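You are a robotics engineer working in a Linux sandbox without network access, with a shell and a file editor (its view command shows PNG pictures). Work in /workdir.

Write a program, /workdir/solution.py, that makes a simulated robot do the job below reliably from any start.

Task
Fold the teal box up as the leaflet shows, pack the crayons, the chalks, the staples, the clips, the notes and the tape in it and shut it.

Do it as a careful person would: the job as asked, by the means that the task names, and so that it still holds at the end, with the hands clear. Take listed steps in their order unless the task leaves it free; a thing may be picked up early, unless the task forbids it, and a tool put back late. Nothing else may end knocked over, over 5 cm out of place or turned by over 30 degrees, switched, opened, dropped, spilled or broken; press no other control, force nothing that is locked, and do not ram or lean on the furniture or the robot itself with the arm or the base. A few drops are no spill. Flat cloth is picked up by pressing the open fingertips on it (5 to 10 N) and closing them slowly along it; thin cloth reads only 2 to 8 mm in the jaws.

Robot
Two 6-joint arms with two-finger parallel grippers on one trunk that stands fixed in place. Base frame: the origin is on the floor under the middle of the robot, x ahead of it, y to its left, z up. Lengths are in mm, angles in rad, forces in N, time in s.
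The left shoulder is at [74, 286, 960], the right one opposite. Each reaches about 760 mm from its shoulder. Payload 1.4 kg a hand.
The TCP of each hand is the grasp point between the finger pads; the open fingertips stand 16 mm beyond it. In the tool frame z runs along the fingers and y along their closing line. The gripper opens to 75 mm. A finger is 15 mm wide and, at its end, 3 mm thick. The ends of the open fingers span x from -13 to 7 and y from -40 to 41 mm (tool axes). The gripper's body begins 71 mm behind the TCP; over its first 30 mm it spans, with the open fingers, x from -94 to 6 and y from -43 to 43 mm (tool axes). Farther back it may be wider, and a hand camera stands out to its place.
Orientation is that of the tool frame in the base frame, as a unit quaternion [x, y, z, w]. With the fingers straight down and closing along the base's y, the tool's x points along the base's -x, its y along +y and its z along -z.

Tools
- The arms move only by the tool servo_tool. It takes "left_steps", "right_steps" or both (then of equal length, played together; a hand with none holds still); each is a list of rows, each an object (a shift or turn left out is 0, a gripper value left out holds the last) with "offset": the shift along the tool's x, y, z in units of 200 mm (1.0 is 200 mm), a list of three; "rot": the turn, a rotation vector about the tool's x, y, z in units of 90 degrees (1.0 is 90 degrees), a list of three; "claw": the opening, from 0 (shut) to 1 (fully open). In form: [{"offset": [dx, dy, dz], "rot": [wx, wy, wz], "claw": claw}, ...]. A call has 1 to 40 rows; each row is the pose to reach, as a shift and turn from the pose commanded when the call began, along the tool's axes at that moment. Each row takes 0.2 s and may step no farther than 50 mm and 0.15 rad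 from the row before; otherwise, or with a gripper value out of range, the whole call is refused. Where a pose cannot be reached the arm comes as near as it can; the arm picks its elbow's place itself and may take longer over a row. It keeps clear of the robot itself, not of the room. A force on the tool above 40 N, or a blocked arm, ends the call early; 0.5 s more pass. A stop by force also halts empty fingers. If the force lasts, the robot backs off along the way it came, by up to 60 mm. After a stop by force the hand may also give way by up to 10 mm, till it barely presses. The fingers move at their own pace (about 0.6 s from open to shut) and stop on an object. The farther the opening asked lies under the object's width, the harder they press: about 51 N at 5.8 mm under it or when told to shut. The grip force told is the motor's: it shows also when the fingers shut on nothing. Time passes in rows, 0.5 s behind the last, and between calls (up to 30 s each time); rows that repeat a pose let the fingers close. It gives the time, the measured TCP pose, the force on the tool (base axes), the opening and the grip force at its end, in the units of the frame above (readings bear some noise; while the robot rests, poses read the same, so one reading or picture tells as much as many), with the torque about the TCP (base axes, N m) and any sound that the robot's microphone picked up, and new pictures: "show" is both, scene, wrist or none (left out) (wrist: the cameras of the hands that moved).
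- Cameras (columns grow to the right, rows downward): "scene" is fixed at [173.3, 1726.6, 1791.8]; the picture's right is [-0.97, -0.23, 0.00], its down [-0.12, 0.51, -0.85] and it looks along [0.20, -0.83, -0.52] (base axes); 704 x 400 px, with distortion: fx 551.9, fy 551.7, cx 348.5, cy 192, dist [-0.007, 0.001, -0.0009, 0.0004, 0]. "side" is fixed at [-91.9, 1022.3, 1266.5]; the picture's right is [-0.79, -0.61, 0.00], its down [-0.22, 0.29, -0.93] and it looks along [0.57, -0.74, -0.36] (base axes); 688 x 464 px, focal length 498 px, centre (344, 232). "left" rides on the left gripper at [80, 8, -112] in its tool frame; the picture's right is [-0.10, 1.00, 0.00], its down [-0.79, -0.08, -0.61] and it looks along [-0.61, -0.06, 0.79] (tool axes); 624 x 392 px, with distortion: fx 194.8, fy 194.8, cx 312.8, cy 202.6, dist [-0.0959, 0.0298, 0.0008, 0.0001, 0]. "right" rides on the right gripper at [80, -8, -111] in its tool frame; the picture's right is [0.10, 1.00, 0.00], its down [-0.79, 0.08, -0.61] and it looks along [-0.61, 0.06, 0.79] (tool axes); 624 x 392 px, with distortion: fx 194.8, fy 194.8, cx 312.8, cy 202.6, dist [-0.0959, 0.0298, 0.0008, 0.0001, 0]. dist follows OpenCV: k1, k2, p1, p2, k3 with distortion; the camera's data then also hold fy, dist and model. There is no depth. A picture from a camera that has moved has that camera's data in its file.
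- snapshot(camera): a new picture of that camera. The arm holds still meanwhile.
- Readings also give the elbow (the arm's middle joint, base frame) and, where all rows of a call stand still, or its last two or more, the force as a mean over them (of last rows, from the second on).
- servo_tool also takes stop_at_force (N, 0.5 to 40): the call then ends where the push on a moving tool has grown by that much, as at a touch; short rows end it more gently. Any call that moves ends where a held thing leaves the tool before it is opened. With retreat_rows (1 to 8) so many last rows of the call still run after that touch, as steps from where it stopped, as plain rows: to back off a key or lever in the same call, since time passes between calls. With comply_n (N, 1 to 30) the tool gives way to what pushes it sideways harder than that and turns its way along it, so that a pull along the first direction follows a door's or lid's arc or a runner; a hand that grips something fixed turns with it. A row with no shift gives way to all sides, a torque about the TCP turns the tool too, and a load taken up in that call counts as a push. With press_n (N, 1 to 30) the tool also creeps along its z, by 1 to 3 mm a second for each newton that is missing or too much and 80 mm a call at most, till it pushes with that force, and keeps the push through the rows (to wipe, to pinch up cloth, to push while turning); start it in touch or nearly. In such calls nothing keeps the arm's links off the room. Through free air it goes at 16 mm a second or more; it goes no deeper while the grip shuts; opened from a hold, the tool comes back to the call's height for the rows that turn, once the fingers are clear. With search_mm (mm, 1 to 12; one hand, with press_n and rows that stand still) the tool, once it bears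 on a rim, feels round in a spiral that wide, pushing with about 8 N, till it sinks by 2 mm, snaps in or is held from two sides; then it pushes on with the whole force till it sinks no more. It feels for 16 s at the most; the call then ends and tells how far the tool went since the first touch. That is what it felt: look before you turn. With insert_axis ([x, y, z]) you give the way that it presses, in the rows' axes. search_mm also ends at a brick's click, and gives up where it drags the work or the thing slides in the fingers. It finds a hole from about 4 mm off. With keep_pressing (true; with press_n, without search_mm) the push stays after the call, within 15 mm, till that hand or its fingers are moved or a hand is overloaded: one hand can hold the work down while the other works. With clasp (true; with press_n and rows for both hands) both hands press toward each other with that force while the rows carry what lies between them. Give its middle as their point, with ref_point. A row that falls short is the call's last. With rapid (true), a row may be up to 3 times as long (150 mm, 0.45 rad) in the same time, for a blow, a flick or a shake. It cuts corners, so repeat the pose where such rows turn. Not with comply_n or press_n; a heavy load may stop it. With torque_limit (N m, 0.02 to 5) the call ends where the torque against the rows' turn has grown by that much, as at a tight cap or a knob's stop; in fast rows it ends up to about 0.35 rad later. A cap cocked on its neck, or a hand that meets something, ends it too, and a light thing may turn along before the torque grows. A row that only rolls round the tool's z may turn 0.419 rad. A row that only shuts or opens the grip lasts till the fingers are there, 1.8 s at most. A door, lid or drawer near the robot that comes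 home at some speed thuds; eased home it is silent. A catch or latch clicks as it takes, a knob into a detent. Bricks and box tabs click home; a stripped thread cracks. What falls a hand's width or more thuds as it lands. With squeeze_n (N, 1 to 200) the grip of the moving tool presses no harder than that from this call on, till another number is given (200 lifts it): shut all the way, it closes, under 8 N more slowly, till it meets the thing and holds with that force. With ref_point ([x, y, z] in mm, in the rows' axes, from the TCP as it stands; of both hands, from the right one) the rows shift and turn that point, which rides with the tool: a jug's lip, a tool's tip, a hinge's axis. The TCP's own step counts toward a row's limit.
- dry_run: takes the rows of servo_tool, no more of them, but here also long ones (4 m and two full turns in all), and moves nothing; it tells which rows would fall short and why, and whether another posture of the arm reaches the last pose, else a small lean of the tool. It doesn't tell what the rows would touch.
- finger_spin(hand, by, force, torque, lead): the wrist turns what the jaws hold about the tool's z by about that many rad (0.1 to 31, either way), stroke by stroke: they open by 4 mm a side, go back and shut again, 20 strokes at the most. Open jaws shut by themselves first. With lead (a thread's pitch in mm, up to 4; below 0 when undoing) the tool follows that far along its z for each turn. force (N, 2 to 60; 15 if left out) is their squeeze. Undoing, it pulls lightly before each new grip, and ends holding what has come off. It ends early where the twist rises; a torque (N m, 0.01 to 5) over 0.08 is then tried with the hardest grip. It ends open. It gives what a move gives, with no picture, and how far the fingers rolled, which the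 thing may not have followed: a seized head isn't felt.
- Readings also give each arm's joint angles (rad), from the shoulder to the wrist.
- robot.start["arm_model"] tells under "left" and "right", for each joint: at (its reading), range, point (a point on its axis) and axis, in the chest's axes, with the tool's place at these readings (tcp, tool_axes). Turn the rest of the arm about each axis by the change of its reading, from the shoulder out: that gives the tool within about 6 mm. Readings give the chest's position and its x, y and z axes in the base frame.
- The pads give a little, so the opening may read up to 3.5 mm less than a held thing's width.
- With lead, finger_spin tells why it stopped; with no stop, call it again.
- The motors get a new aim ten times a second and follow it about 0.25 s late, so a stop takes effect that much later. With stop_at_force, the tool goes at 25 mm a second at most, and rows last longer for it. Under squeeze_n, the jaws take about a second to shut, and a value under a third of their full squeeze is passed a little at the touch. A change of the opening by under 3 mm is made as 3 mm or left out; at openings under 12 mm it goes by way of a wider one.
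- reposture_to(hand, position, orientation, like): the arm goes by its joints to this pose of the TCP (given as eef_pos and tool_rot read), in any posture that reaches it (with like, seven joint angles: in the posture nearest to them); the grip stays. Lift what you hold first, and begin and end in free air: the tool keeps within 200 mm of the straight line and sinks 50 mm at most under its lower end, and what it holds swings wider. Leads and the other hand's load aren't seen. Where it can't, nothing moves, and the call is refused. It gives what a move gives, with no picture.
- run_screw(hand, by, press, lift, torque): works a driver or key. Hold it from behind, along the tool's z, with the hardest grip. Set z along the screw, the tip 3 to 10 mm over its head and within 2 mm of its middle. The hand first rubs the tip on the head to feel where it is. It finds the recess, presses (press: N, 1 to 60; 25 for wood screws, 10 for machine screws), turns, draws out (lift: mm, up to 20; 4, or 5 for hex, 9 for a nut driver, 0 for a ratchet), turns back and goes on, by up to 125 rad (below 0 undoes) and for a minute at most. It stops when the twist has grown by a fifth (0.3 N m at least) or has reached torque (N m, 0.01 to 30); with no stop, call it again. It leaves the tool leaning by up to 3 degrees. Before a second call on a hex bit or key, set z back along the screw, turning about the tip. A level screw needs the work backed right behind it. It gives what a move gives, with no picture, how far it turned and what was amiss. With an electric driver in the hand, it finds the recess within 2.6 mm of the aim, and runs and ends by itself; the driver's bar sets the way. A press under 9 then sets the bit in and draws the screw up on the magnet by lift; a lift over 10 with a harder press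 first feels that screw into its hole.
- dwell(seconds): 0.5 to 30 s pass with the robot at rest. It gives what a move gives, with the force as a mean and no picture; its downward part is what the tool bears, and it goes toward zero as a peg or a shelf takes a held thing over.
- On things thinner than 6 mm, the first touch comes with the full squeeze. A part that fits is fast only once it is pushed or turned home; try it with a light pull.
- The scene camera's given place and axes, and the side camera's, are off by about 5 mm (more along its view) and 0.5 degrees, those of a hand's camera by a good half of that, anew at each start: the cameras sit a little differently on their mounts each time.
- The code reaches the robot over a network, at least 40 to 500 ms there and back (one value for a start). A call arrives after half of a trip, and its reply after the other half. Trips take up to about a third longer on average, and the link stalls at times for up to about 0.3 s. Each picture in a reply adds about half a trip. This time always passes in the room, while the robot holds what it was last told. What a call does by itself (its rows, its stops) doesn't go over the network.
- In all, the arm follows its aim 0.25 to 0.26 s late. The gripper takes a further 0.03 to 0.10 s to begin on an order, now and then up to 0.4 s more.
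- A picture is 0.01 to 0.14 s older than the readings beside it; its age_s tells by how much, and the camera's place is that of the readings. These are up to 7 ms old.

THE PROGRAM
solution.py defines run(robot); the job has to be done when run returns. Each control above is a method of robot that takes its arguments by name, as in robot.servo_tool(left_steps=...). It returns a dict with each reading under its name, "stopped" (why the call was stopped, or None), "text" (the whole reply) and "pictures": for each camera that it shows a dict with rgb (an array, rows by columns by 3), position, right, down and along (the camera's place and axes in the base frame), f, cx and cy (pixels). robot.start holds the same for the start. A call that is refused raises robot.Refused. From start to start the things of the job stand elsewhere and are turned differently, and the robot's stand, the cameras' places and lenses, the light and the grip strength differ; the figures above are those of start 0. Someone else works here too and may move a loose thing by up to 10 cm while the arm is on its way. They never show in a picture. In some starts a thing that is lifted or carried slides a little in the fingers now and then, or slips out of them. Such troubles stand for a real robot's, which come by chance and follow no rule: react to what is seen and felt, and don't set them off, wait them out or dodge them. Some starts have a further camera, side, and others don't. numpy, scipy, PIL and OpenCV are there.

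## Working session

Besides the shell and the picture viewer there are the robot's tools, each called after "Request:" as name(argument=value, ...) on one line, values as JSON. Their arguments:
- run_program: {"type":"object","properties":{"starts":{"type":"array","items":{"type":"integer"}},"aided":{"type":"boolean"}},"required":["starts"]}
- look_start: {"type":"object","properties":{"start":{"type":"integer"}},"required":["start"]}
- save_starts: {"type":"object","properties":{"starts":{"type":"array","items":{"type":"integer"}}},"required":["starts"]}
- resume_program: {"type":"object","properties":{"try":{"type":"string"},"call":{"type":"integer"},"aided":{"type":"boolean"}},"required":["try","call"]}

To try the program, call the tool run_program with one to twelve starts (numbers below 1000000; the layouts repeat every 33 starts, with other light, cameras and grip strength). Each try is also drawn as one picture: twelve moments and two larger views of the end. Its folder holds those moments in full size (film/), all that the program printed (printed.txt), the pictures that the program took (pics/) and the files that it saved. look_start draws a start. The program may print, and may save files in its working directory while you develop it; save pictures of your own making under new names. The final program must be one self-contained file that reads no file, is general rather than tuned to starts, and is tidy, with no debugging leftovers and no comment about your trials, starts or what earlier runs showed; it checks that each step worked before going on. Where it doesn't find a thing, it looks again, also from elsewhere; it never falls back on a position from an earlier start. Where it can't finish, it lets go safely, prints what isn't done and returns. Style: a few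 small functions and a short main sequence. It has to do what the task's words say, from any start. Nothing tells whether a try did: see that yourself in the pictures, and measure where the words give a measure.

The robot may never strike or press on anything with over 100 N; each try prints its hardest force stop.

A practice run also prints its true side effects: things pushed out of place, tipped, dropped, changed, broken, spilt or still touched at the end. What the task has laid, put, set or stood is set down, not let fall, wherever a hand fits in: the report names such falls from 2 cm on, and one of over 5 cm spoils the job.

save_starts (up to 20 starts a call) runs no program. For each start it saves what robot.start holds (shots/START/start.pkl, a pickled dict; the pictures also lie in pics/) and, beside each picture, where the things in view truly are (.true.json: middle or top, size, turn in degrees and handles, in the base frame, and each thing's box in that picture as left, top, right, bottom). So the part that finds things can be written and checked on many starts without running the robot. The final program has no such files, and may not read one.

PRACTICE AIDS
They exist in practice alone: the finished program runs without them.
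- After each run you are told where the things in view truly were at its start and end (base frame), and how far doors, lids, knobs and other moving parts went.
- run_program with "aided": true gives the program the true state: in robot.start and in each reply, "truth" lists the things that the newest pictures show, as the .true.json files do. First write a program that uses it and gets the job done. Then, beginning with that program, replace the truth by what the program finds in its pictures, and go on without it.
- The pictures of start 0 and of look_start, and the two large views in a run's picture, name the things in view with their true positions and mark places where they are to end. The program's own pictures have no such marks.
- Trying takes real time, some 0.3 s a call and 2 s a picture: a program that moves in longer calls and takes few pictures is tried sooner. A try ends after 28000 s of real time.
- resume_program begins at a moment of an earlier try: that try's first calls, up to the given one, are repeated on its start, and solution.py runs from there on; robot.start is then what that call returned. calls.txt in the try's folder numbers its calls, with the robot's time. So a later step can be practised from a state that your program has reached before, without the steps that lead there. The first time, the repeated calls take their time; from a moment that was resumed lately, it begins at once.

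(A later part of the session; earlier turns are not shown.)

```bash
cd /workdir; head -12 runs/083*/printed.txt | cut -c1-230; python3 mis.py 083:755 083:758 083:764 083:770
```

```text
733 [-58  73  12   0] [ 1.4 -1.8 -1.4] W [-0.5 -0.   3.2] [-0.6  9.7 17.3] r [  4.5 -68.3  49.2] F [ -1.7 -13.4   1. ] o 48.0 wt:89 fw:90 iw:90 lid:68 lf:112 bw:91 lfe:90 lbe:93 box 364,46,741 -16 t0
735 [-58  62  12   0] [ 0.7 -1.9 -5.4] W [-0.9  0.3  3.4] [-1.3  9.9 20.1] r [  3.8 -68.4  34.2] F [ -1.5 -12.2   0.7] o 48.0 wt:89 fw:89 iw:90 lf:118 lid:76 bw:91 lfe:90 lbe:94 box 364,46,741 -16 t0
737 [-58  53  12   0] [ 1.4 -1.  -2.3] W [-0.4  0.2  3.6] [-0.5 10.4 24.9] r [  4.5 -67.5  28.3] F [ -1.6 -13.4   3. ] o 47.1 fw:89 iw:90 wt:89 lf:129 lid:82 bw:91 lfe:90 lbe:94 box 364,46,741 -16 t0
739 [-75  55   0   0] [-2.3 -1.1 -1.6] W [-1.2  3.3  2.4] [-0.5  1.7 24.4] r [  0.8 -84.6  31. ] F [ 0.5  1.3 -1.3] o 48.0 fw:89 wt:88 iw:91 lf:94 lid:84 bw:90 lfe:90 lbe:90 box 364,46,741 -16 t0
== 740 
742 home [-0.8  0.8 25.9] r [   2.  -129.1  106.8] F [-0.7  0.4 -1.2] o 48.0 lid:95 bw:87 lbe:89 wt:88 rbe:89 llw:88 lf:85 fw:89 box 364,46,741 -16 t0
744 home [-0.7  7.  27.1] r [   2.  -129.1  106.8] F [ 0.4  0.6 -2.2] o 48.0 lid:92 bw:91 lbe:90 wt:88 rbe:90 lf:88 llw:88 fw:89 box 364,46,741 -16 t0
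747 off r [   2.6 -128.8  107.1] F [ 0.6  0.6 -1.2] o 48.0 wt:88 lid:92 fw:89 lf:88 iw:91 bw:87 lfe:90 lbe:89 box 364,46,741 -16 t0
749 wait r [   2.6 -128.8  107.1] F [ 0.6  0.6 -1.2] o 48.0 wt:88 fw:89 lid:92 lf:88 iw:91 bw:87 lfe:90 lbe:89 box 364,46,741 -16 t0
751 wait r [   2.6 -128.8  107.1] F [ 0.6  0.6 -1.2] o 48.0 wt:88 fw:89 lid:92 lf:88 iw:91 bw:87 lfe:90 lbe:89 box 364,46,741 -16 t0
753 wait r [   2.6 -128.8  107.1] F [ 0.6  0.6 -1.2] o 48.0 wt:88 fw:89 lid:92 lf:88 iw:91 bw:87 lfe:90 lbe:89 box 364,46,741 -16 t0
755 seel BAD 0.85/0.11 d[-0.  0. -0.] fw:90 wt:90 iw:90 bw:90 lid:85 tuck:90 rs:90 rfe:90 rbe:91 rw:95 ls:90 lfe:90 lbe:91 lw:88 | wt:88 fw:89 lid:92 lf:88 iw:91 bw:87 lbe:89 rbe:89 box 364,46,741 -16 t0
0.1079414032382421
0.14214463840399003
0.10755148741418764
0.11839323467230443
```

View /workdir/v/a.png

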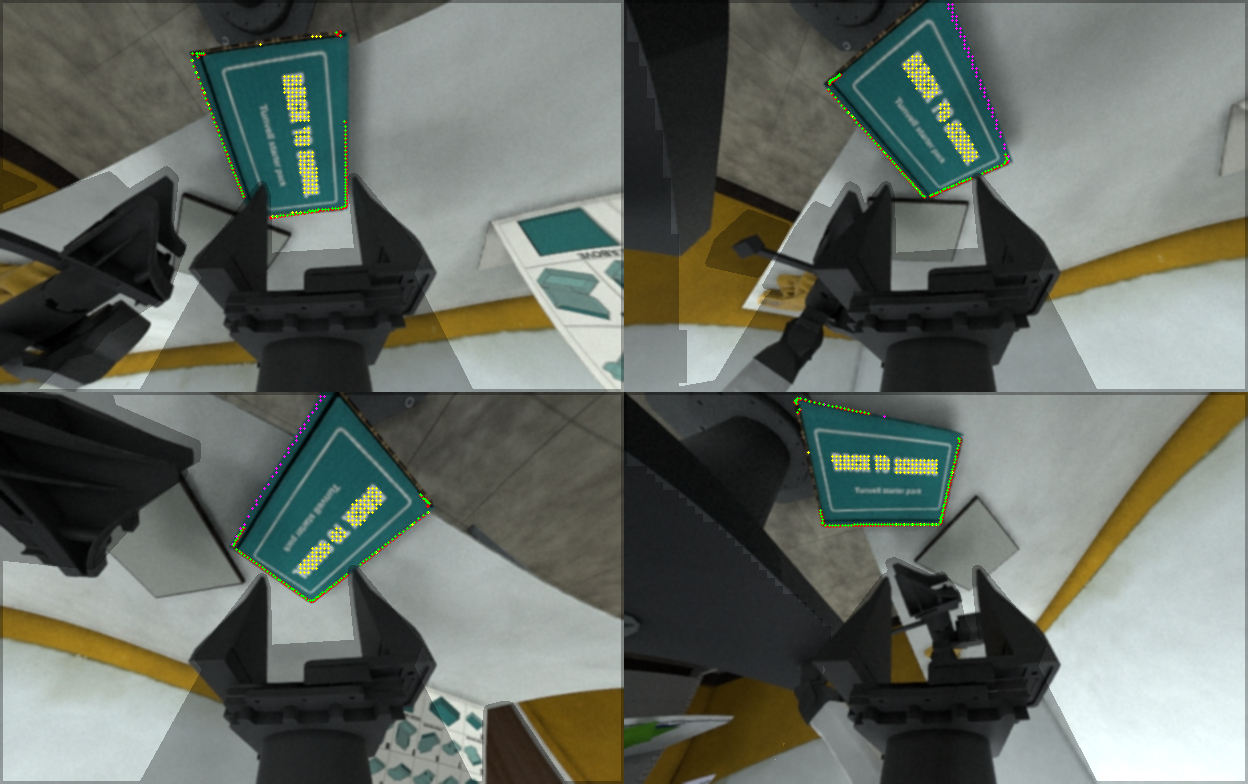

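```bash
cd /workdir && for r in 056 057 058 059 060 061 062; do echo "#### $r"; tail -n +3 runs/${r}*/solution.py | cut -c1-220; done 2>/dev/null | head -120; echo; cut -c1-200 runs/061*/printed.txt | tail -32; cut -c1-200 runs/062*/printed.txt | tail -32
```

```text
#### 056
def run(robot):
    job=begin(robot,('055_start15',265)); arm=job.left; rb=job.robot
    print([k for k in robot.start.keys()])
    spot=job.from_shoulder(arm,np.array([0,-69.,50]),10)
    hover(job,arm,spot,0,40)
    job.move(arm,job.aims([shift(0,0,10)@spot]))
    for f in (3,8,14,20,28):
        job.move(arm,job.aims([spot],0,f),step=4,squeeze_n=200)
        print([l for l in rb.r['text'].split('\n') if not l.startswith(('left_','right_','chest'))], rb.r.get('sound'))
        trace(job,arm,f'press {f}')
    job.move(arm,job.aims([spot,shift(0,0,60)@spot]))
    look(job,arm); mark(job)
    print(rb.fresh['inner wall'] if 'inner wall' in rb.fresh else rb.fresh.keys())
#### 057
def run(robot):
    job=begin(robot,('055_start15',265)); arm=job.left; rb=job.robot
    job.angles.update({'wall top':70,'inner wall':108})
    def at(z,y=-70.7,lean=0): return pointing([-20,y,z],90,lean,90)@turn(Y,-20)
    hover(job,arm,at(14),34,60)
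    job.move(arm,job.aims([at(60),at(14)]),step=12)
    def say(tag):
        trace(job,arm,tag); print('   ',[rb.fresh[k]['now'] for k in ('front wall','wall top','inner wall') if k in rb.fresh])
    for f in (12,20,30,45):
        job.move(arm,job.aims([at(14)]*6,0,3),squeeze_n=f); say(f'sq {f}')
    job.move(arm,job.aims([at(14)]*2,0,15),squeeze_n=20); say(f'down 15')
    job.move(arm,job.aims([at(14)]*2,0,26),squeeze_n=20); say(f'down 26')
    job.move(arm,job.aims([at(14)]*2,0,0)+job.aims([at(14)]*3,34)+job.aims([at(90)]))
    look(job,arm); mark(job)
#### 058
def run(robot):
    job=begin(robot,('055_start15',265)); arm=job.left; rb=job.robot
    job.angles.update({'wall top':70,'inner wall':108})
    def at(z,y=-68,lean=0): return pointing([-10,y,z],90,lean,90)@turn(Y,-20)
    hover(job,arm,at(22),34,60)
    job.move(arm,job.aims([at(60),at(22)]),step=8)
    def say(tag):
        trace(job,arm,tag); print('   ',[rb.fresh[k]['now'] for k in ('front wall','wall top','inner wall') if k in rb.fresh],rb.r['left_gripper_force'])
    job.move(arm,job.aims([at(22)]*6,0,0),squeeze_n=30); say(f'sq 30')
    for f in (22,18,15,13):
        job.move(arm,job.aims([at(22)]*3,0,12),squeeze_n=f); say(f'sq {f}')
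    job.move(arm,job.aims([at(18)]*3,0,22),squeeze_n=13); say(f'down 22')
    job.move(arm,job.aims([at(14)]*3,0,28),squeeze_n=13); say(f'down 28')
    job.move(arm,job.aims([at(14)]*3,0,8),squeeze_n=9); say(f'9')
    job.move(arm,job.aims([at(14)]*3,60,0),squeeze_n=200); say('open')
    job.move(arm,job.aims([at(90)]))
    look(job,arm); mark(job)
#### 059
def run(robot):
    job=begin(robot,('055_start15',265)); arm=job.left; rb=job.robot
    job.angles.update({'wall top':70,'inner wall':108})
    def at(z,y=-68,lean=0): return pointing([-10,y,z],90,lean,90)@turn(Y,-20)
    hover(job,arm,at(22),34,60)
    job.move(arm,job.aims([at(60),at(22)]),step=8)
    def say(tag):
        trace(job,arm,tag); print('   ',[rb.fresh[k]['now'] for k in ('front wall','wall top','inner wall') if k in rb.fresh])
    job.move(arm,job.aims([at(22)]*6,0,0),squeeze_n=30); say(f'sq 30')
    for f in (22,18,15,13):
        job.move(arm,job.aims([at(22)]*3,0,12),squeeze_n=f); say(f'sq {f}')
    job.move(arm,job.aims([at(18)]*3,0,22),squeeze_n=13); say(f'down 22')
    job.move(arm,job.aims([at(14)]*3,0,28),squeeze_n=13); say(f'down 28')
    job.move(arm,job.aims([at(14)]*3,0,8),squeeze_n=9); say(f'9')
    job.move(arm,job.aims([at(14)]*3,60,0),squeeze_n=200); say('open')
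    job.move(arm,job.aims([at(90)]))
    look(job,arm); mark(job)
#### 060
def run(robot):
    job=begin(robot,('059_start15',290)); arm=job.left; rb=job.robot
    job.angles.update({'wall top':74,'inner wall':104})
    def at(z,y=-66): return pointing([0,y,z],90,4,0)
    print(arm.solve(job.frame@at(50)))
    hover(job,arm,at(50),60,45)
    job.move(arm,job.aims([at(60)]))
    def say(tag):
        trace(job,arm,tag); print('   ',[rb.fresh[k]['now'] for k in ('front wall','wall top','inner wall') if k in rb.fresh])
    for f in (3,8,14,20,26,30):
        job.move(arm,job.aims([at(50)],60,f),step=4,squeeze_n=200); say(f'press {f}')
    job.move(arm,job.aims([at(50),at(110)]))
    look(job,arm); mark(job)
#### 061
def run(robot):
    job=begin(robot,('059_start15',290)); arm=job.left; rb=job.robot
    job.angles.update({'wall top':74,'inner wall':104})
    def at(z,y=-66): return pointing([0,y,z],90,4,0)
    print(arm.solve(job.frame@at(50)))
    job.angles['front wall']=90; job.travel(arm,job.frame@at(95),60)
    job.move(arm,job.aims([at(60)]))
    def say(tag):
        trace(job,arm,tag); print('   ',[rb.fresh[k]['now'] for k in ('front wall','wall top','inner wall') if k in rb.fresh])
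    for f in (3,8,14,20,26,30):
        job.move(arm,job.aims([at(50)],60,f),step=4,squeeze_n=200); say(f'press {f}')
    job.move(arm,job.aims([at(50),at(110)]))
    mark(job)
#### 062
def run(robot):
    job=begin(robot,('055_start15',265)); arm=job.left; rb=job.robot
    job.angles.update({'wall top':70,'inner wall':108})
    def at(z,pitch=20,y=-68): return pointing([-10,y,z],90,0,90)@turn(Y,-20)@turn(Y,20-pitch,np.array([0,0,-15.]))
    hover(job,arm,at(16),34,60)
    job.move(arm,job.aims([at(60),at(16)]),step=8)
    def say(tag):
        trace(job,arm,tag); print('   ',[rb.fresh[k]['now'] for k in ('front wall','wall top','inner wall') if k in rb.fresh])
    job.move(arm,job.aims([at(16)]*6,0,0),squeeze_n=24); say(f'sq 24')
    job.move(arm,job.aims([at(16)]*2,0,20)); say(f'down 20')
    for p in (32,8,32,8,20):
        job.move(arm,job.aims([at(16,p)],0,20),step=10); say(f'rock {p}')
    job.move(arm,job.aims([at(16)]*2,0,0)+job.aims([at(16)]*4,60,0),squeeze_n=200); say('open')
    job.move(arm,job.aims([at(90)]))
    mark(job)

(array([0.4, 0.7, 1.6, 0.7, 1.6, 0.4]), np.float64(0.793746722455463))
  ! 293 ['heard: click, click']
294 press 3 l [ -1.9 -68.2  50.6] F [-0.3  1.   5.1] o 59.5 wt:81 iw:98 fw:90 ls:90 rs:90 lbe:-42 rbe:-45 box 482,137,741 -88 t0
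    [89.5, 80.6, 98.4]
296 press 8 l [ -1.4 -69.   48.9] F [-1.9 -0.  11.8] o 59.5 wt:81 iw:98 fw:90 ls:90 rs:90 lbe:-42 rbe:-45 box 482,137,741 -88 t0
    [89.5, 80.6, 98.4]
298 press 14 l [ -2.  -69.2  48.2] F [-1.4 -0.5 15.2] o 59.5 wt:82 iw:96 fw:89 ls:90 rs:90 lbe:-42 rbe:-45 box 482,137,741 -88 t0
    [89.4, 82.5, 96.5]
300 press 20 l [ -1.5 -70.   46.1] F [-2.3  0.6 21.3] o 59.5 wt:86 iw:93 fw:89 ls:90 rs:90 lbe:-42 rbe:-45 box 482,137,742 -88 t0
    [89.4, 85.9, 93.2]
302 press 26 l [ -1.5 -71.2  45.1] F [-2.8 -0.1 25.7] o 59.5 wt:86 iw:93 fw:89 ls:90 rs:90 lbe:-42 rbe:-45 box 482,137,742 -88 t0
    [89.4, 86.2, 92.9]
304 press 30 l [ -2.7 -73.6  41.6] F [-1.4  1.5 28.6] o 59.5 wt:86 iw:93 fw:89 ls:90 rs:90 lbe:-42 rbe:-45 box 482,137,742 -88 t0
    [89.4, 86.3, 92.8]
== 305 
268 seel ok 0.74/0.01 d[-0.4  0.3 -0.2] fw:90 wt:70 iw:108 rs:92 rfe:90 rbe:-47 ls:89 lfe:90 lbe:-43 | wt:70 iw:108 fw:90 ls:90 rs:90 lbe:-42 rbe:-45 box 479,137,741 -88 t0
271 sq 24 l [-10.5 -70.7  13. ] F [-0.  -0.5  0.2] o 8.7 iw:109 fw:90 wt:71 lfe:90 ls:90 rs:90 lbe:-42 box 478,137,742 -89 t0
    [90.0, 70.7, 109.4]
273 down 20 l [-12.3 -73.8   9.8] F [ 0.8 -0.2 18.4] o 9.0 iw:106 fw:90 wt:74 lfe:90 ls:90 rs:90 lbe:-42 box 478,137,742 -89 t0
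    [89.8, 74.2, 106.1]
275 rock 32 l [-11.2 -73.6   9. ] F [ 3.3  2.6 14.1] o 9.0 fw:90 iw:104 wt:76 lfe:90 ls:90 rs:90 lbe:-42 box 478,137,742 -89 t0
    [89.7, 76.4, 104.0]
277 rock 8 l [-13.1 -73.7   7.2] F [-1.7 -1.1 15.8] o 9.0 fw:90 iw:102 wt:78 lfe:90 ls:90 rs:90 lbe:-42 box 478,137,741 -89 t0
    [90.0, 78.3, 102.2]
279 rock 32 l [-13.1 -74.1   6.1] F [ 3.4  2.7 12.3] o 9.0 fw:90 iw:101 wt:79 lfe:90 ls:90 rs:90 lbe:-42 box 477,137,742 -89 t0
    [89.6, 79.0, 101.4]
281 rock 8 l [-14.1 -75.    5.1] F [-1.1 -0.7 14.4] o 9.0 fw:90 iw:101 wt:80 lfe:90 ls:90 rs:90 lbe:-42 box 477,137,741 -89 t0
    [90.0, 79.8, 100.7]
  ! 282 ['heard: click, click']
283 rock 20 l [-16.1 -74.8   4.7] F [ 2.6  0.5 13.6] o 9.3 fw:90 iw:101 wt:80 lfe:90 ls:90 rs:90 lbe:-42 box 477,137,741 -89 t0
    [89.7, 79.8, 100.6]
285 open l [-12.1 -70.8  12.7] F [ 0.6  1.4 -2. ] o 59.5 fw:90 iw:100 wt:79 lfe:90 ls:90 rs:90 lbe:-42 box 477,136,741 -89 t0
    [89.5, 79.4, 99.5]
== 286 
```

```bash
cd /workdir; ls; wc -l src/*.py
```

```text
__pycache__
bench.py
cal1.pkl
cal1.py
cal2.py
cases.py
col.py
dbg.py
dv.py
ex_ear.py
feas.py
kin.py
kin0.py
kp.py
lay.py
lay2.py
mis.py
mk.py
mock.py
mont.py
outl.pkl
outl.py
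pics
plan.py
runs
shots
sol.py
solution.py
src
src_old
start0
t1.py
tmap.py
up.py
v
xl.py
   94 src/a_geom.py
   83 src/b_view.py
  200 src/c_box.py
   55 src/c_things.py
  252 src/d_arm.py
  158 src/e_look.py
   60 src/e_map.py
  198 src/f_plan.py
  113 src/g_fold.py
   78 src/h_tray.py
  114 src/i_pack.py
   62 src/j_lid.py
    6 src/z_dev.py
 1473 total
```

```bash
cd /workdir; cat src/a_geom.py src/b_view.py src/c_box.py
```

```text
"""Fold a mailer box up from its flat blank, pack six things in it and shut it.

Lengths are in mm, forces in N and angles in degrees (joints in rad).  The box frame lies on the table under the
middle of the box's floor, with y toward the lid.  The hands' cameras measure the box before and after each step.
"""
import collections
import contextlib
import itertools

import cv2
import numpy as np
from numpy.linalg import inv, norm
from scipy.ndimage import map_coordinates
from scipy.optimize import least_squares, minimize
from scipy.spatial import ConvexHull
from scipy.spatial.transform import Rotation

X, Y, Z = np.eye(3)
TABLE = 740.0


class Failed(Exception):
    """A step did not work, even when tried again."""


class Stopped(Exception):
    """A move ended early."""


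# ---------------------------------------------------------------- geometry

def rot(vector):
    return cv2.Rodrigues(np.asarray(vector, float))[0]


def rotvec(matrix):
    return Rotation.from_matrix(matrix).as_rotvec()


def pose(matrix=np.eye(3), point=(0, 0, 0)):
    result = np.eye(4)
    result[:3, :3], result[:3, 3] = matrix, point
    return result


def shift(x, y, z):
    return pose(point=(x, y, z))


def turn(axis, angle, about=(0, 0, 0)):
    matrix = rot(np.multiply(axis, np.radians(angle)))
    return pose(matrix, about - matrix @ about)


def apply(frame, points):
    return np.asarray(points, float) @ frame[:3, :3].T + frame[:3, 3]


def spots_at(poses, points):
    """The points as carried by each of the poses."""
    return np.swapaxes(poses[..., :3, :3] @ np.transpose(points) + poses[..., :3, 3:], -1, -2)


def blend(a, b, part):
    return pose(a[:3, :3] @ rot(rotvec(a[:3, :3].T @ b[:3, :3]) * part), a[:3, 3] + (b[:3, 3] - a[:3, 3]) * part)


def apart(a, b):
    """The distance and the angle between two poses."""
    return norm(a[:3, 3] - b[:3, 3]), np.degrees(norm(rotvec(a[:3, :3].T @ b[:3, :3])))


def on_table(x, y, yaw):
    return shift(x, y, TABLE) @ turn(Z, yaw)


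def heading(vector):
    return np.degrees(np.arctan2(vector[1], vector[0]))


def place_of(frame):
    return np.array([frame[0, 3], frame[1, 3], heading(frame[:, 0])])


def wrap(angle):
    return (angle + 180) % 360 - 180


def cos_sin(angle):
    return np.cos(np.radians(angle)), np.sin(np.radians(angle))


def unit(vectors):
    return vectors / np.maximum(norm(vectors, axis=-1, keepdims=True), 1e-9)
# ---------------------------------------------------------------- pictures

class View:
    """A picture with its lens and its camera's pose."""

    def __init__(self, picture):
        axes = np.array([picture['right'], picture['down'], picture['along']], float).T
        self.pose = pose(Rotation.from_matrix(axes).as_matrix(), picture['position'])
        self.focal = np.array([picture['f'], picture.get('fy', picture['f'])])
        self.centre = np.array([picture['cx'], picture['cy']])
        self.dist = np.array(picture.get('dist', np.zeros(5)), float)
        self.rgb = cv2.GaussianBlur(np.asarray(picture['rgb'], np.float32), (0, 0), 0.8)
        red, green, blue = cv2.split(self.rgb)
        self.tint = green - red
        self.purity = self.tint / (green + red + 8)
        self.teal = (self.purity > 0.22) & (blue > 0.65 * green) & (blue < 1.45 * green)
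        self.clear = np.pad(np.ones(np.subtract(self.teal.shape, 6), np.uint8), 3)
        bright = self.rgb.max(2)
        grey = np.ptp(self.rgb, axis=2) <= 0.2 * bright
        white = np.median(self.rgb[grey & (bright >= np.percentile(bright[grey], 70))], 0)
        self.hue, self.colour, self.value = cv2.split(cv2.cvtColor(self.rgb / white, cv2.COLOR_RGB2HSV))

    def project(self, points):
        """Pixels of points given in the camera's frame."""
        flat = np.clip(points[..., :2] / np.maximum(points[..., 2:], 1e-3), -3, 3)
        x, y = flat[..., 0], flat[..., 1]
        k1, k2, p1, p2, k3 = self.dist
        r = x * x + y * y
        gain = 1 + r * (k1 + r * (k2 + r * k3))
        bent = [x * gain + 2 * p1 * x * y + p2 * (r + 2 * x * x), y * gain + 2 * p2 * x * y + p1 * (r + 2 * y * y)]
        return np.stack(bent, -1) * self.focal + self.centre

    def rays(self, pixels):
        flat = ((np.asarray(pixels, float) - self.centre) / self.focal).reshape(-1, 1, 2)
        flat = cv2.undistortPointsIter(flat, np.eye(3), self.dist, None, None, (cv2.TERM_CRITERIA_COUNT, 12, 0))[:, 0]
        return np.c_[flat, np.ones(len(flat))]

    def on_plane(self, pixels, height):
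        """Where the pixels' rays meet a level plane."""
        rays = self.rays(pixels) @ self.pose[:3, :3].T
        return self.pose[:3, 3] + rays * ((height - self.pose[2, 3]) / np.minimum(rays[:, 2:], -1e-3))

    def hide(self, pixels, margin=3):
        """Leave the hull of these pixels out of all measuring."""
        hull = cv2.convexHull(np.int32(pixels))
        cv2.fillConvexPoly(self.clear, hull, 0)
        cv2.polylines(self.clear, [hull], True, 0, 2 * margin)

    def outline(self, points, along, outward):
        """Pixels of outline points and the outward normals there."""
        pixels = self.project(points)
        normals = unit(self.project(points + along) - pixels)[:, ::-1] * [1, -1]
        return pixels, normals * np.sign(((self.project(points + outward) - pixels) * normals).sum(1))[:, None]


def sample(image, pixels, order=1):
    return map_coordinates(image, [pixels[..., 1], pixels[..., 0]], order=order, output=np.float32)


def find_edges(image, pixels, normals, reach, gate=None):
    """Seek along each normal where the image falls most steeply; give that pixel and the fall."""
    steps = np.arange(-reach - 1, reach + 1.01, 0.5)
    spots = pixels[:, None] + normals[:, None] * steps[:, None]
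    fall = sample(image, spots - normals[:, None]) - sample(image, spots + normals[:, None])
    allowed = 1 if gate is None else gate(spots - 2 * normals[:, None], spots + 2 * normals[:, None])
    best = (fall * allowed * (1 - 0.5 * (steps / reach) ** 2))[:, 2:-2].argmax(1) + 2
    rows = np.arange(len(pixels))
    near = best[:, None] + np.arange(-2, 3)
    weights = np.maximum(fall[rows[:, None], near], 0) ** 3 + 1e-9
    offsets = (steps[near] * weights).sum(1) / weights.sum(1)
    return pixels + normals * offsets[:, None], (fall * allowed)[rows, best]


def settle(misses, start, slack, scale):
    """Robust least squares on pixel misses, each unknown held near zero within its slack; gives its spread too."""
    x = np.array(start, float)
    for _ in range(3):
        miss = misses(x)
        slopes = np.array([(misses(x + 0.01 * step) - miss) / 0.01 for step in np.eye(len(x))])
        weighted = slopes / (1 + (miss / scale) ** 2) / (2 * scale) ** 2
        spread = inv(weighted @ slopes.T + np.diag(slack ** -2.0))
        x = x - spread @ (weighted @ miss + x / slack ** 2)
    return x, np.sqrt(np.diag(spread))
# ---------------------------------------------------------------- the box and how it is seen

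CARD = 3.0


def mirrored(half):
    return half + [(-x, y) for x, y in reversed(half)]


def blank():
    """The panels: name -> parent, outward direction, distance of the hinge, outline."""
    panels = {
        'floor': (None, Y, 0, mirrored([(106.5, -74), (106.5, 74)])),
        'front wall': ('floor', -Y, 74, mirrored([(106.5, -119.1), (106.5, -74)])),
        'wall top': ('front wall', -Y, 119.1, mirrored([(103.9, -125.9), (103.9, -119.1)])),
        'inner wall': ('wall top', -Y, 125.9, mirrored(
            [(42, -169), (42, -172), (77, -172), (77, -169), (101.3, -169), (103.7, -125.9)])),
        'back wall': ('floor', Y, 74, mirrored([(106.5, 74), (106.5, 118.8)])),
        'lid': ('back wall', Y, 118.8, mirrored([(102.3, 118.8), (102.3, 257)])),
        'tuck': ('lid', Y, 257, mirrored([(97.8, 257), (85.4, 294.1)]))}
    right = {
        'side': ('floor', X, 106.5, [(106.5, -70.7), (152, -70.7), (152, 70.7), (106.5, 70.7)]),
        'front ear': ('side', -Y, 70.7, [(109.5, -70.7), (109.5, -129.4), (140, -129.4), (150, -109.7), (150, -70.7)]),
        'back ear': ('side', Y, 70.7, [(150, 70.7), (150, 103.6), (140, 123.3), (109.5, 123.3), (109.5, 70.7)]),
        'wing': ('lid', X, 102.3, [(102.3, 126), (112, 130.5), (121, 137), (130.5, 149.5), (139.2, 166.8),
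                                   (139.2, 236), (102.3, 251.2)])}
    for side, sign in (('right ', 1), ('left ', -1)):
        for name, (parent, outward, hinge, outline) in right.items():
            panels[side + name] = (side + parent if parent == 'side' else parent, outward * [sign, 1, 1], hinge,
                                   [(sign * x, y) for x, y in outline[::sign]])
    return panels


PANELS = blank()
NAMES = list(PANELS)
SLOTS = [[(x, -70), (x, -65), (x + 36.5, -65), (x + 36.5, -70)] for x in (-77.5, 41)]


def panel_map():
    """Which panel lies where in the flat blank, in cells of a quarter millimetre."""
    cells = np.full((2000, 1300), 255, np.uint8)
    for index, outline in [*enumerate(panel[3] for panel in PANELS.values()), *((255, slot) for slot in SLOTS)]:
        cv2.fillPoly(cells, [np.int32((np.add(outline, [162, 190]) * 4).round())], index)
    return cells


def rim_points():
    """Points along the panels' rims in the flat blank: their panels, places and directions."""
    found = []
    for index, outline in [*enumerate(panel[3] for panel in PANELS.values()), *((0, slot) for slot in SLOTS)]:
        corners = np.c_[outline, np.full(len(outline), CARD / 2)]
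        for a, b in zip(corners, np.roll(corners, -1, 0)):
            count = int(norm(b - a) / 5) if norm(b - a) > 9 else 0
            found += [(index, a + (b - a) * (k + 0.5) / count, unit(b - a)) for k in range(count)]
    return map(np.array, zip(*found))


def owners(points):
    """The panels in which these points of the flat blank lie."""
    cells = np.clip((points[:, :2] + [162, 190]) * 4 + 0.5, 0, [1299, 1999]).astype(int)
    return PANEL_MAP[cells[:, 1], cells[:, 0]]


PANEL_MAP = panel_map()
RIM_PANEL, RIM_POINT, RIM_ALONG = rim_points()
RIM_CREASE = owners(RIM_POINT + np.cross(RIM_ALONG, Z)) < 255


def borne_by(names):
    """The numbers of these panels and of all that hang on them."""
    found = set(names)
    for name, (parent, *_) in PANELS.items():
        found |= {name} if parent in found else set()
    return [NAMES.index(name) for name in found]


def panel_frames(angles):
    """For each panel, the pose that takes it from the flat blank to its place in the box frame."""
    frames = {None: np.eye(4)}
    for name, (parent, outward, hinge, _) in PANELS.items():
        axis = [outward[1], -outward[0], 0]
        frames[name] = frames[parent] @ turn(axis, angles[name], outward * hinge + Z * CARD / 2)
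    return np.array([frames[name] for name in NAMES])


def carried(frames, points, weight=1):
    return np.einsum('nij,nj->ni', frames[:, :3, :3], points) + weight * frames[:, :3, 3]


def cast(frames, rays):
    """For rays from the frames' origin: the depth at which each meets the card, and whether on a teal face."""
    depth, teal = np.full(len(rays), np.inf), np.zeros(len(rays), bool)
    for index, back in enumerate(inv(frames)):
        eye, local = back[:3, 3], rays @ back[:3, :3].T
        for layer, level in enumerate(np.linspace(0, CARD, 3)[::-1 if eye[2] > CARD / 2 else 1]):
            reach = (level - eye[2]) / (local[:, 2] + 1e-9)
            hit = (owners(eye + local * reach[:, None]) == index) & (reach > 0) & (reach < depth)
            depth[hit], teal[hit] = reach[hit], layer == 0 and abs(eye[2] - CARD / 2) > CARD / 2
    return depth, teal


def visible_rim(view, frames):
    """The rim points where a teal face should be seen to end: panels, places in the blank, pixels, normals."""
    facing = np.sign(inv(frames)[:, 2, 3] - CARD / 2)[RIM_PANEL]
    flat, own = RIM_POINT + np.outer(facing, Z) * CARD / 2, frames[RIM_PANEL]
    points = carried(own, flat)
    pixels, normals = view.outline(points, carried(own, RIM_ALONG, 0), carried(own, np.cross(RIM_ALONG, Z), 0))
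    depth, inside = cast(frames, view.rays(pixels - 1.5 * normals))
    beyond, outside = cast(frames, view.rays(pixels + normals))
    good = inside & ~outside & (abs(depth - points[:, 2]) < 10) & (points[:, 2] > 30)
    good &= (sample(view.clear, pixels, 0) > 0) & (np.isinf(beyond) | ~RIM_CREASE)
    return RIM_PANEL[good], flat[good], pixels[good], normals[good]


def teal_edges(view, pixels, normals, reach):
    """Seek where the teal ends along each normal; gives that pixel and whether there is such an edge."""
    def gate(inner, outer):
        purity = sample(view.purity, inner)
        return (purity > 0.22) & (sample(view.purity, outer) < 0.7 * purity) & (sample(view.clear, outer, 0) > 0)

    edges, fall = find_edges(view.tint, pixels, normals, reach, gate)
    return edges, fall > 4


def fit_box(view, frame, angles, loose, reaches, pivot, tilt, unknown=()):
    """Fit the box's pose and its loose angles (name -> slack) to the teal edges, but for those of unknown panels.

    Gives the pose, the angles, the spreads of the unknowns and the share of the expected edges that was found.
    """
    def state(x):
        moved = frame @ shift(*(pivot + x[3:6])) @ pose(rot(np.radians(x[:3]))) @ shift(*-pivot)
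        return moved, {**angles, **{name: angles[name] + change for name, change in zip(loose, x[6:])}}

    def frames_of(x):
        moved, bent = state(x)
        return inv(view.pose) @ moved @ panel_frames(bent)

    slack = np.r_[tilt, tilt, 10, 30, 30, 5 * tilt, list(loose.values())]
    x, spread, share = 0 * slack, slack, 0
    for reach in reaches:
        panels, flat, pixels, normals = visible_rim(view, frames_of(x))
        edges, good = teal_edges(view, pixels, normals, reach)
        good &= ~np.isin(panels, borne_by(unknown))
        if good.sum() < 25:
            return frame, angles, slack, 0

        def misses(x):
            return ((view.project(carried(frames_of(x)[panels], flat)) - edges) * normals).sum(1)[good]

        x, spread = settle(misses, x, slack, reach / 4)
        share = (abs(misses(x)) < 1.2).sum() / len(good)
    return *state(x), spread, share


class Coverage:
    """Where a view shows teal, and where neither that nor shadow or print, on a coarse grid."""

    def __init__(self, view, frame):
        pixels = np.argwhere(view.clear[::4, ::4])[:, ::-1] * 4
        self.rays, self.camera = view.rays(pixels), inv(view.pose) @ frame
        possible = cv2.morphologyEx(np.uint8(view.teal | (view.value < 0.16)), cv2.MORPH_CLOSE, np.ones((9, 9), np.uint8))
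        self.teal, self.other = view.teal[pixels[:, 1], pixels[:, 0]], possible[pixels[:, 1], pixels[:, 0]] == 0
        self.near = (abs(apply(inv(frame), view.on_plane(pixels, TABLE)) - Y * 60) < [190, 270, 50]).all(1)

    def mismatch(self, angles):
        """In how many spots teal is missing on the card or shows beside it, and in how many the card is in view."""
        depth, expected = cast(self.camera @ panel_frames(angles), self.rays)
        return (expected & self.other | self.teal & np.isinf(depth) & self.near).sum(), max(expected.sum(), 1)


def scan(view, frame, angles, name, span):
    """The angle of one panel, within a span, that the picture bears out best."""
    coverage = Coverage(view, frame)

    def evidence(angle):
        bent = {**angles, name: angle}
        found = teal_edges(view, *visible_rim(view, coverage.camera @ panel_frames(bent))[2:], 2.5)[1]
        return found.sum() - 0.6 * (~found).sum() - 0.25 * coverage.mismatch(bent)[0]

    return max(np.arange(span[0], span[1] + 1, 4.0), key=evidence)


def search_box(views, angles, places):
    """The place on the table (x, y, yaw), at or near one of those given, where the card covers most teal."""
    rows, columns = np.mgrid[20:2000:56, 20:1300:56].reshape(2, -1)
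    owner = PANEL_MAP[rows, columns]
    flat = np.c_[columns / 4 - 162, rows / 4 - 190, 0 * rows + CARD / 2][owner < 255]
    points = carried(panel_frames(angles)[owner[owner < 255]], flat)
    maps = [cv2.GaussianBlur(np.float32(view.teal * 1.3 - 0.3) * view.clear, (0, 0), 2) for view in views]

    def cover(place):
        return sum(sample(image, view.project(apply(inv(view.pose) @ on_table(*place), points))).mean()
                   for view, image in zip(views, maps)) / len(views)

    tries = [minimize(lambda place: -cover(place), start, method='Nelder-Mead',
                      options={'initial_simplex': start + np.vstack([np.zeros(3), np.diag([20, 20, 10])]),
                               'xatol': 0.5, 'fatol': 1})
             for start in np.array(sorted(places, key=cover)[-6:], float)]
    best = min(tries, key=lambda result: result.fun)
    return best.x, -best.fun
```

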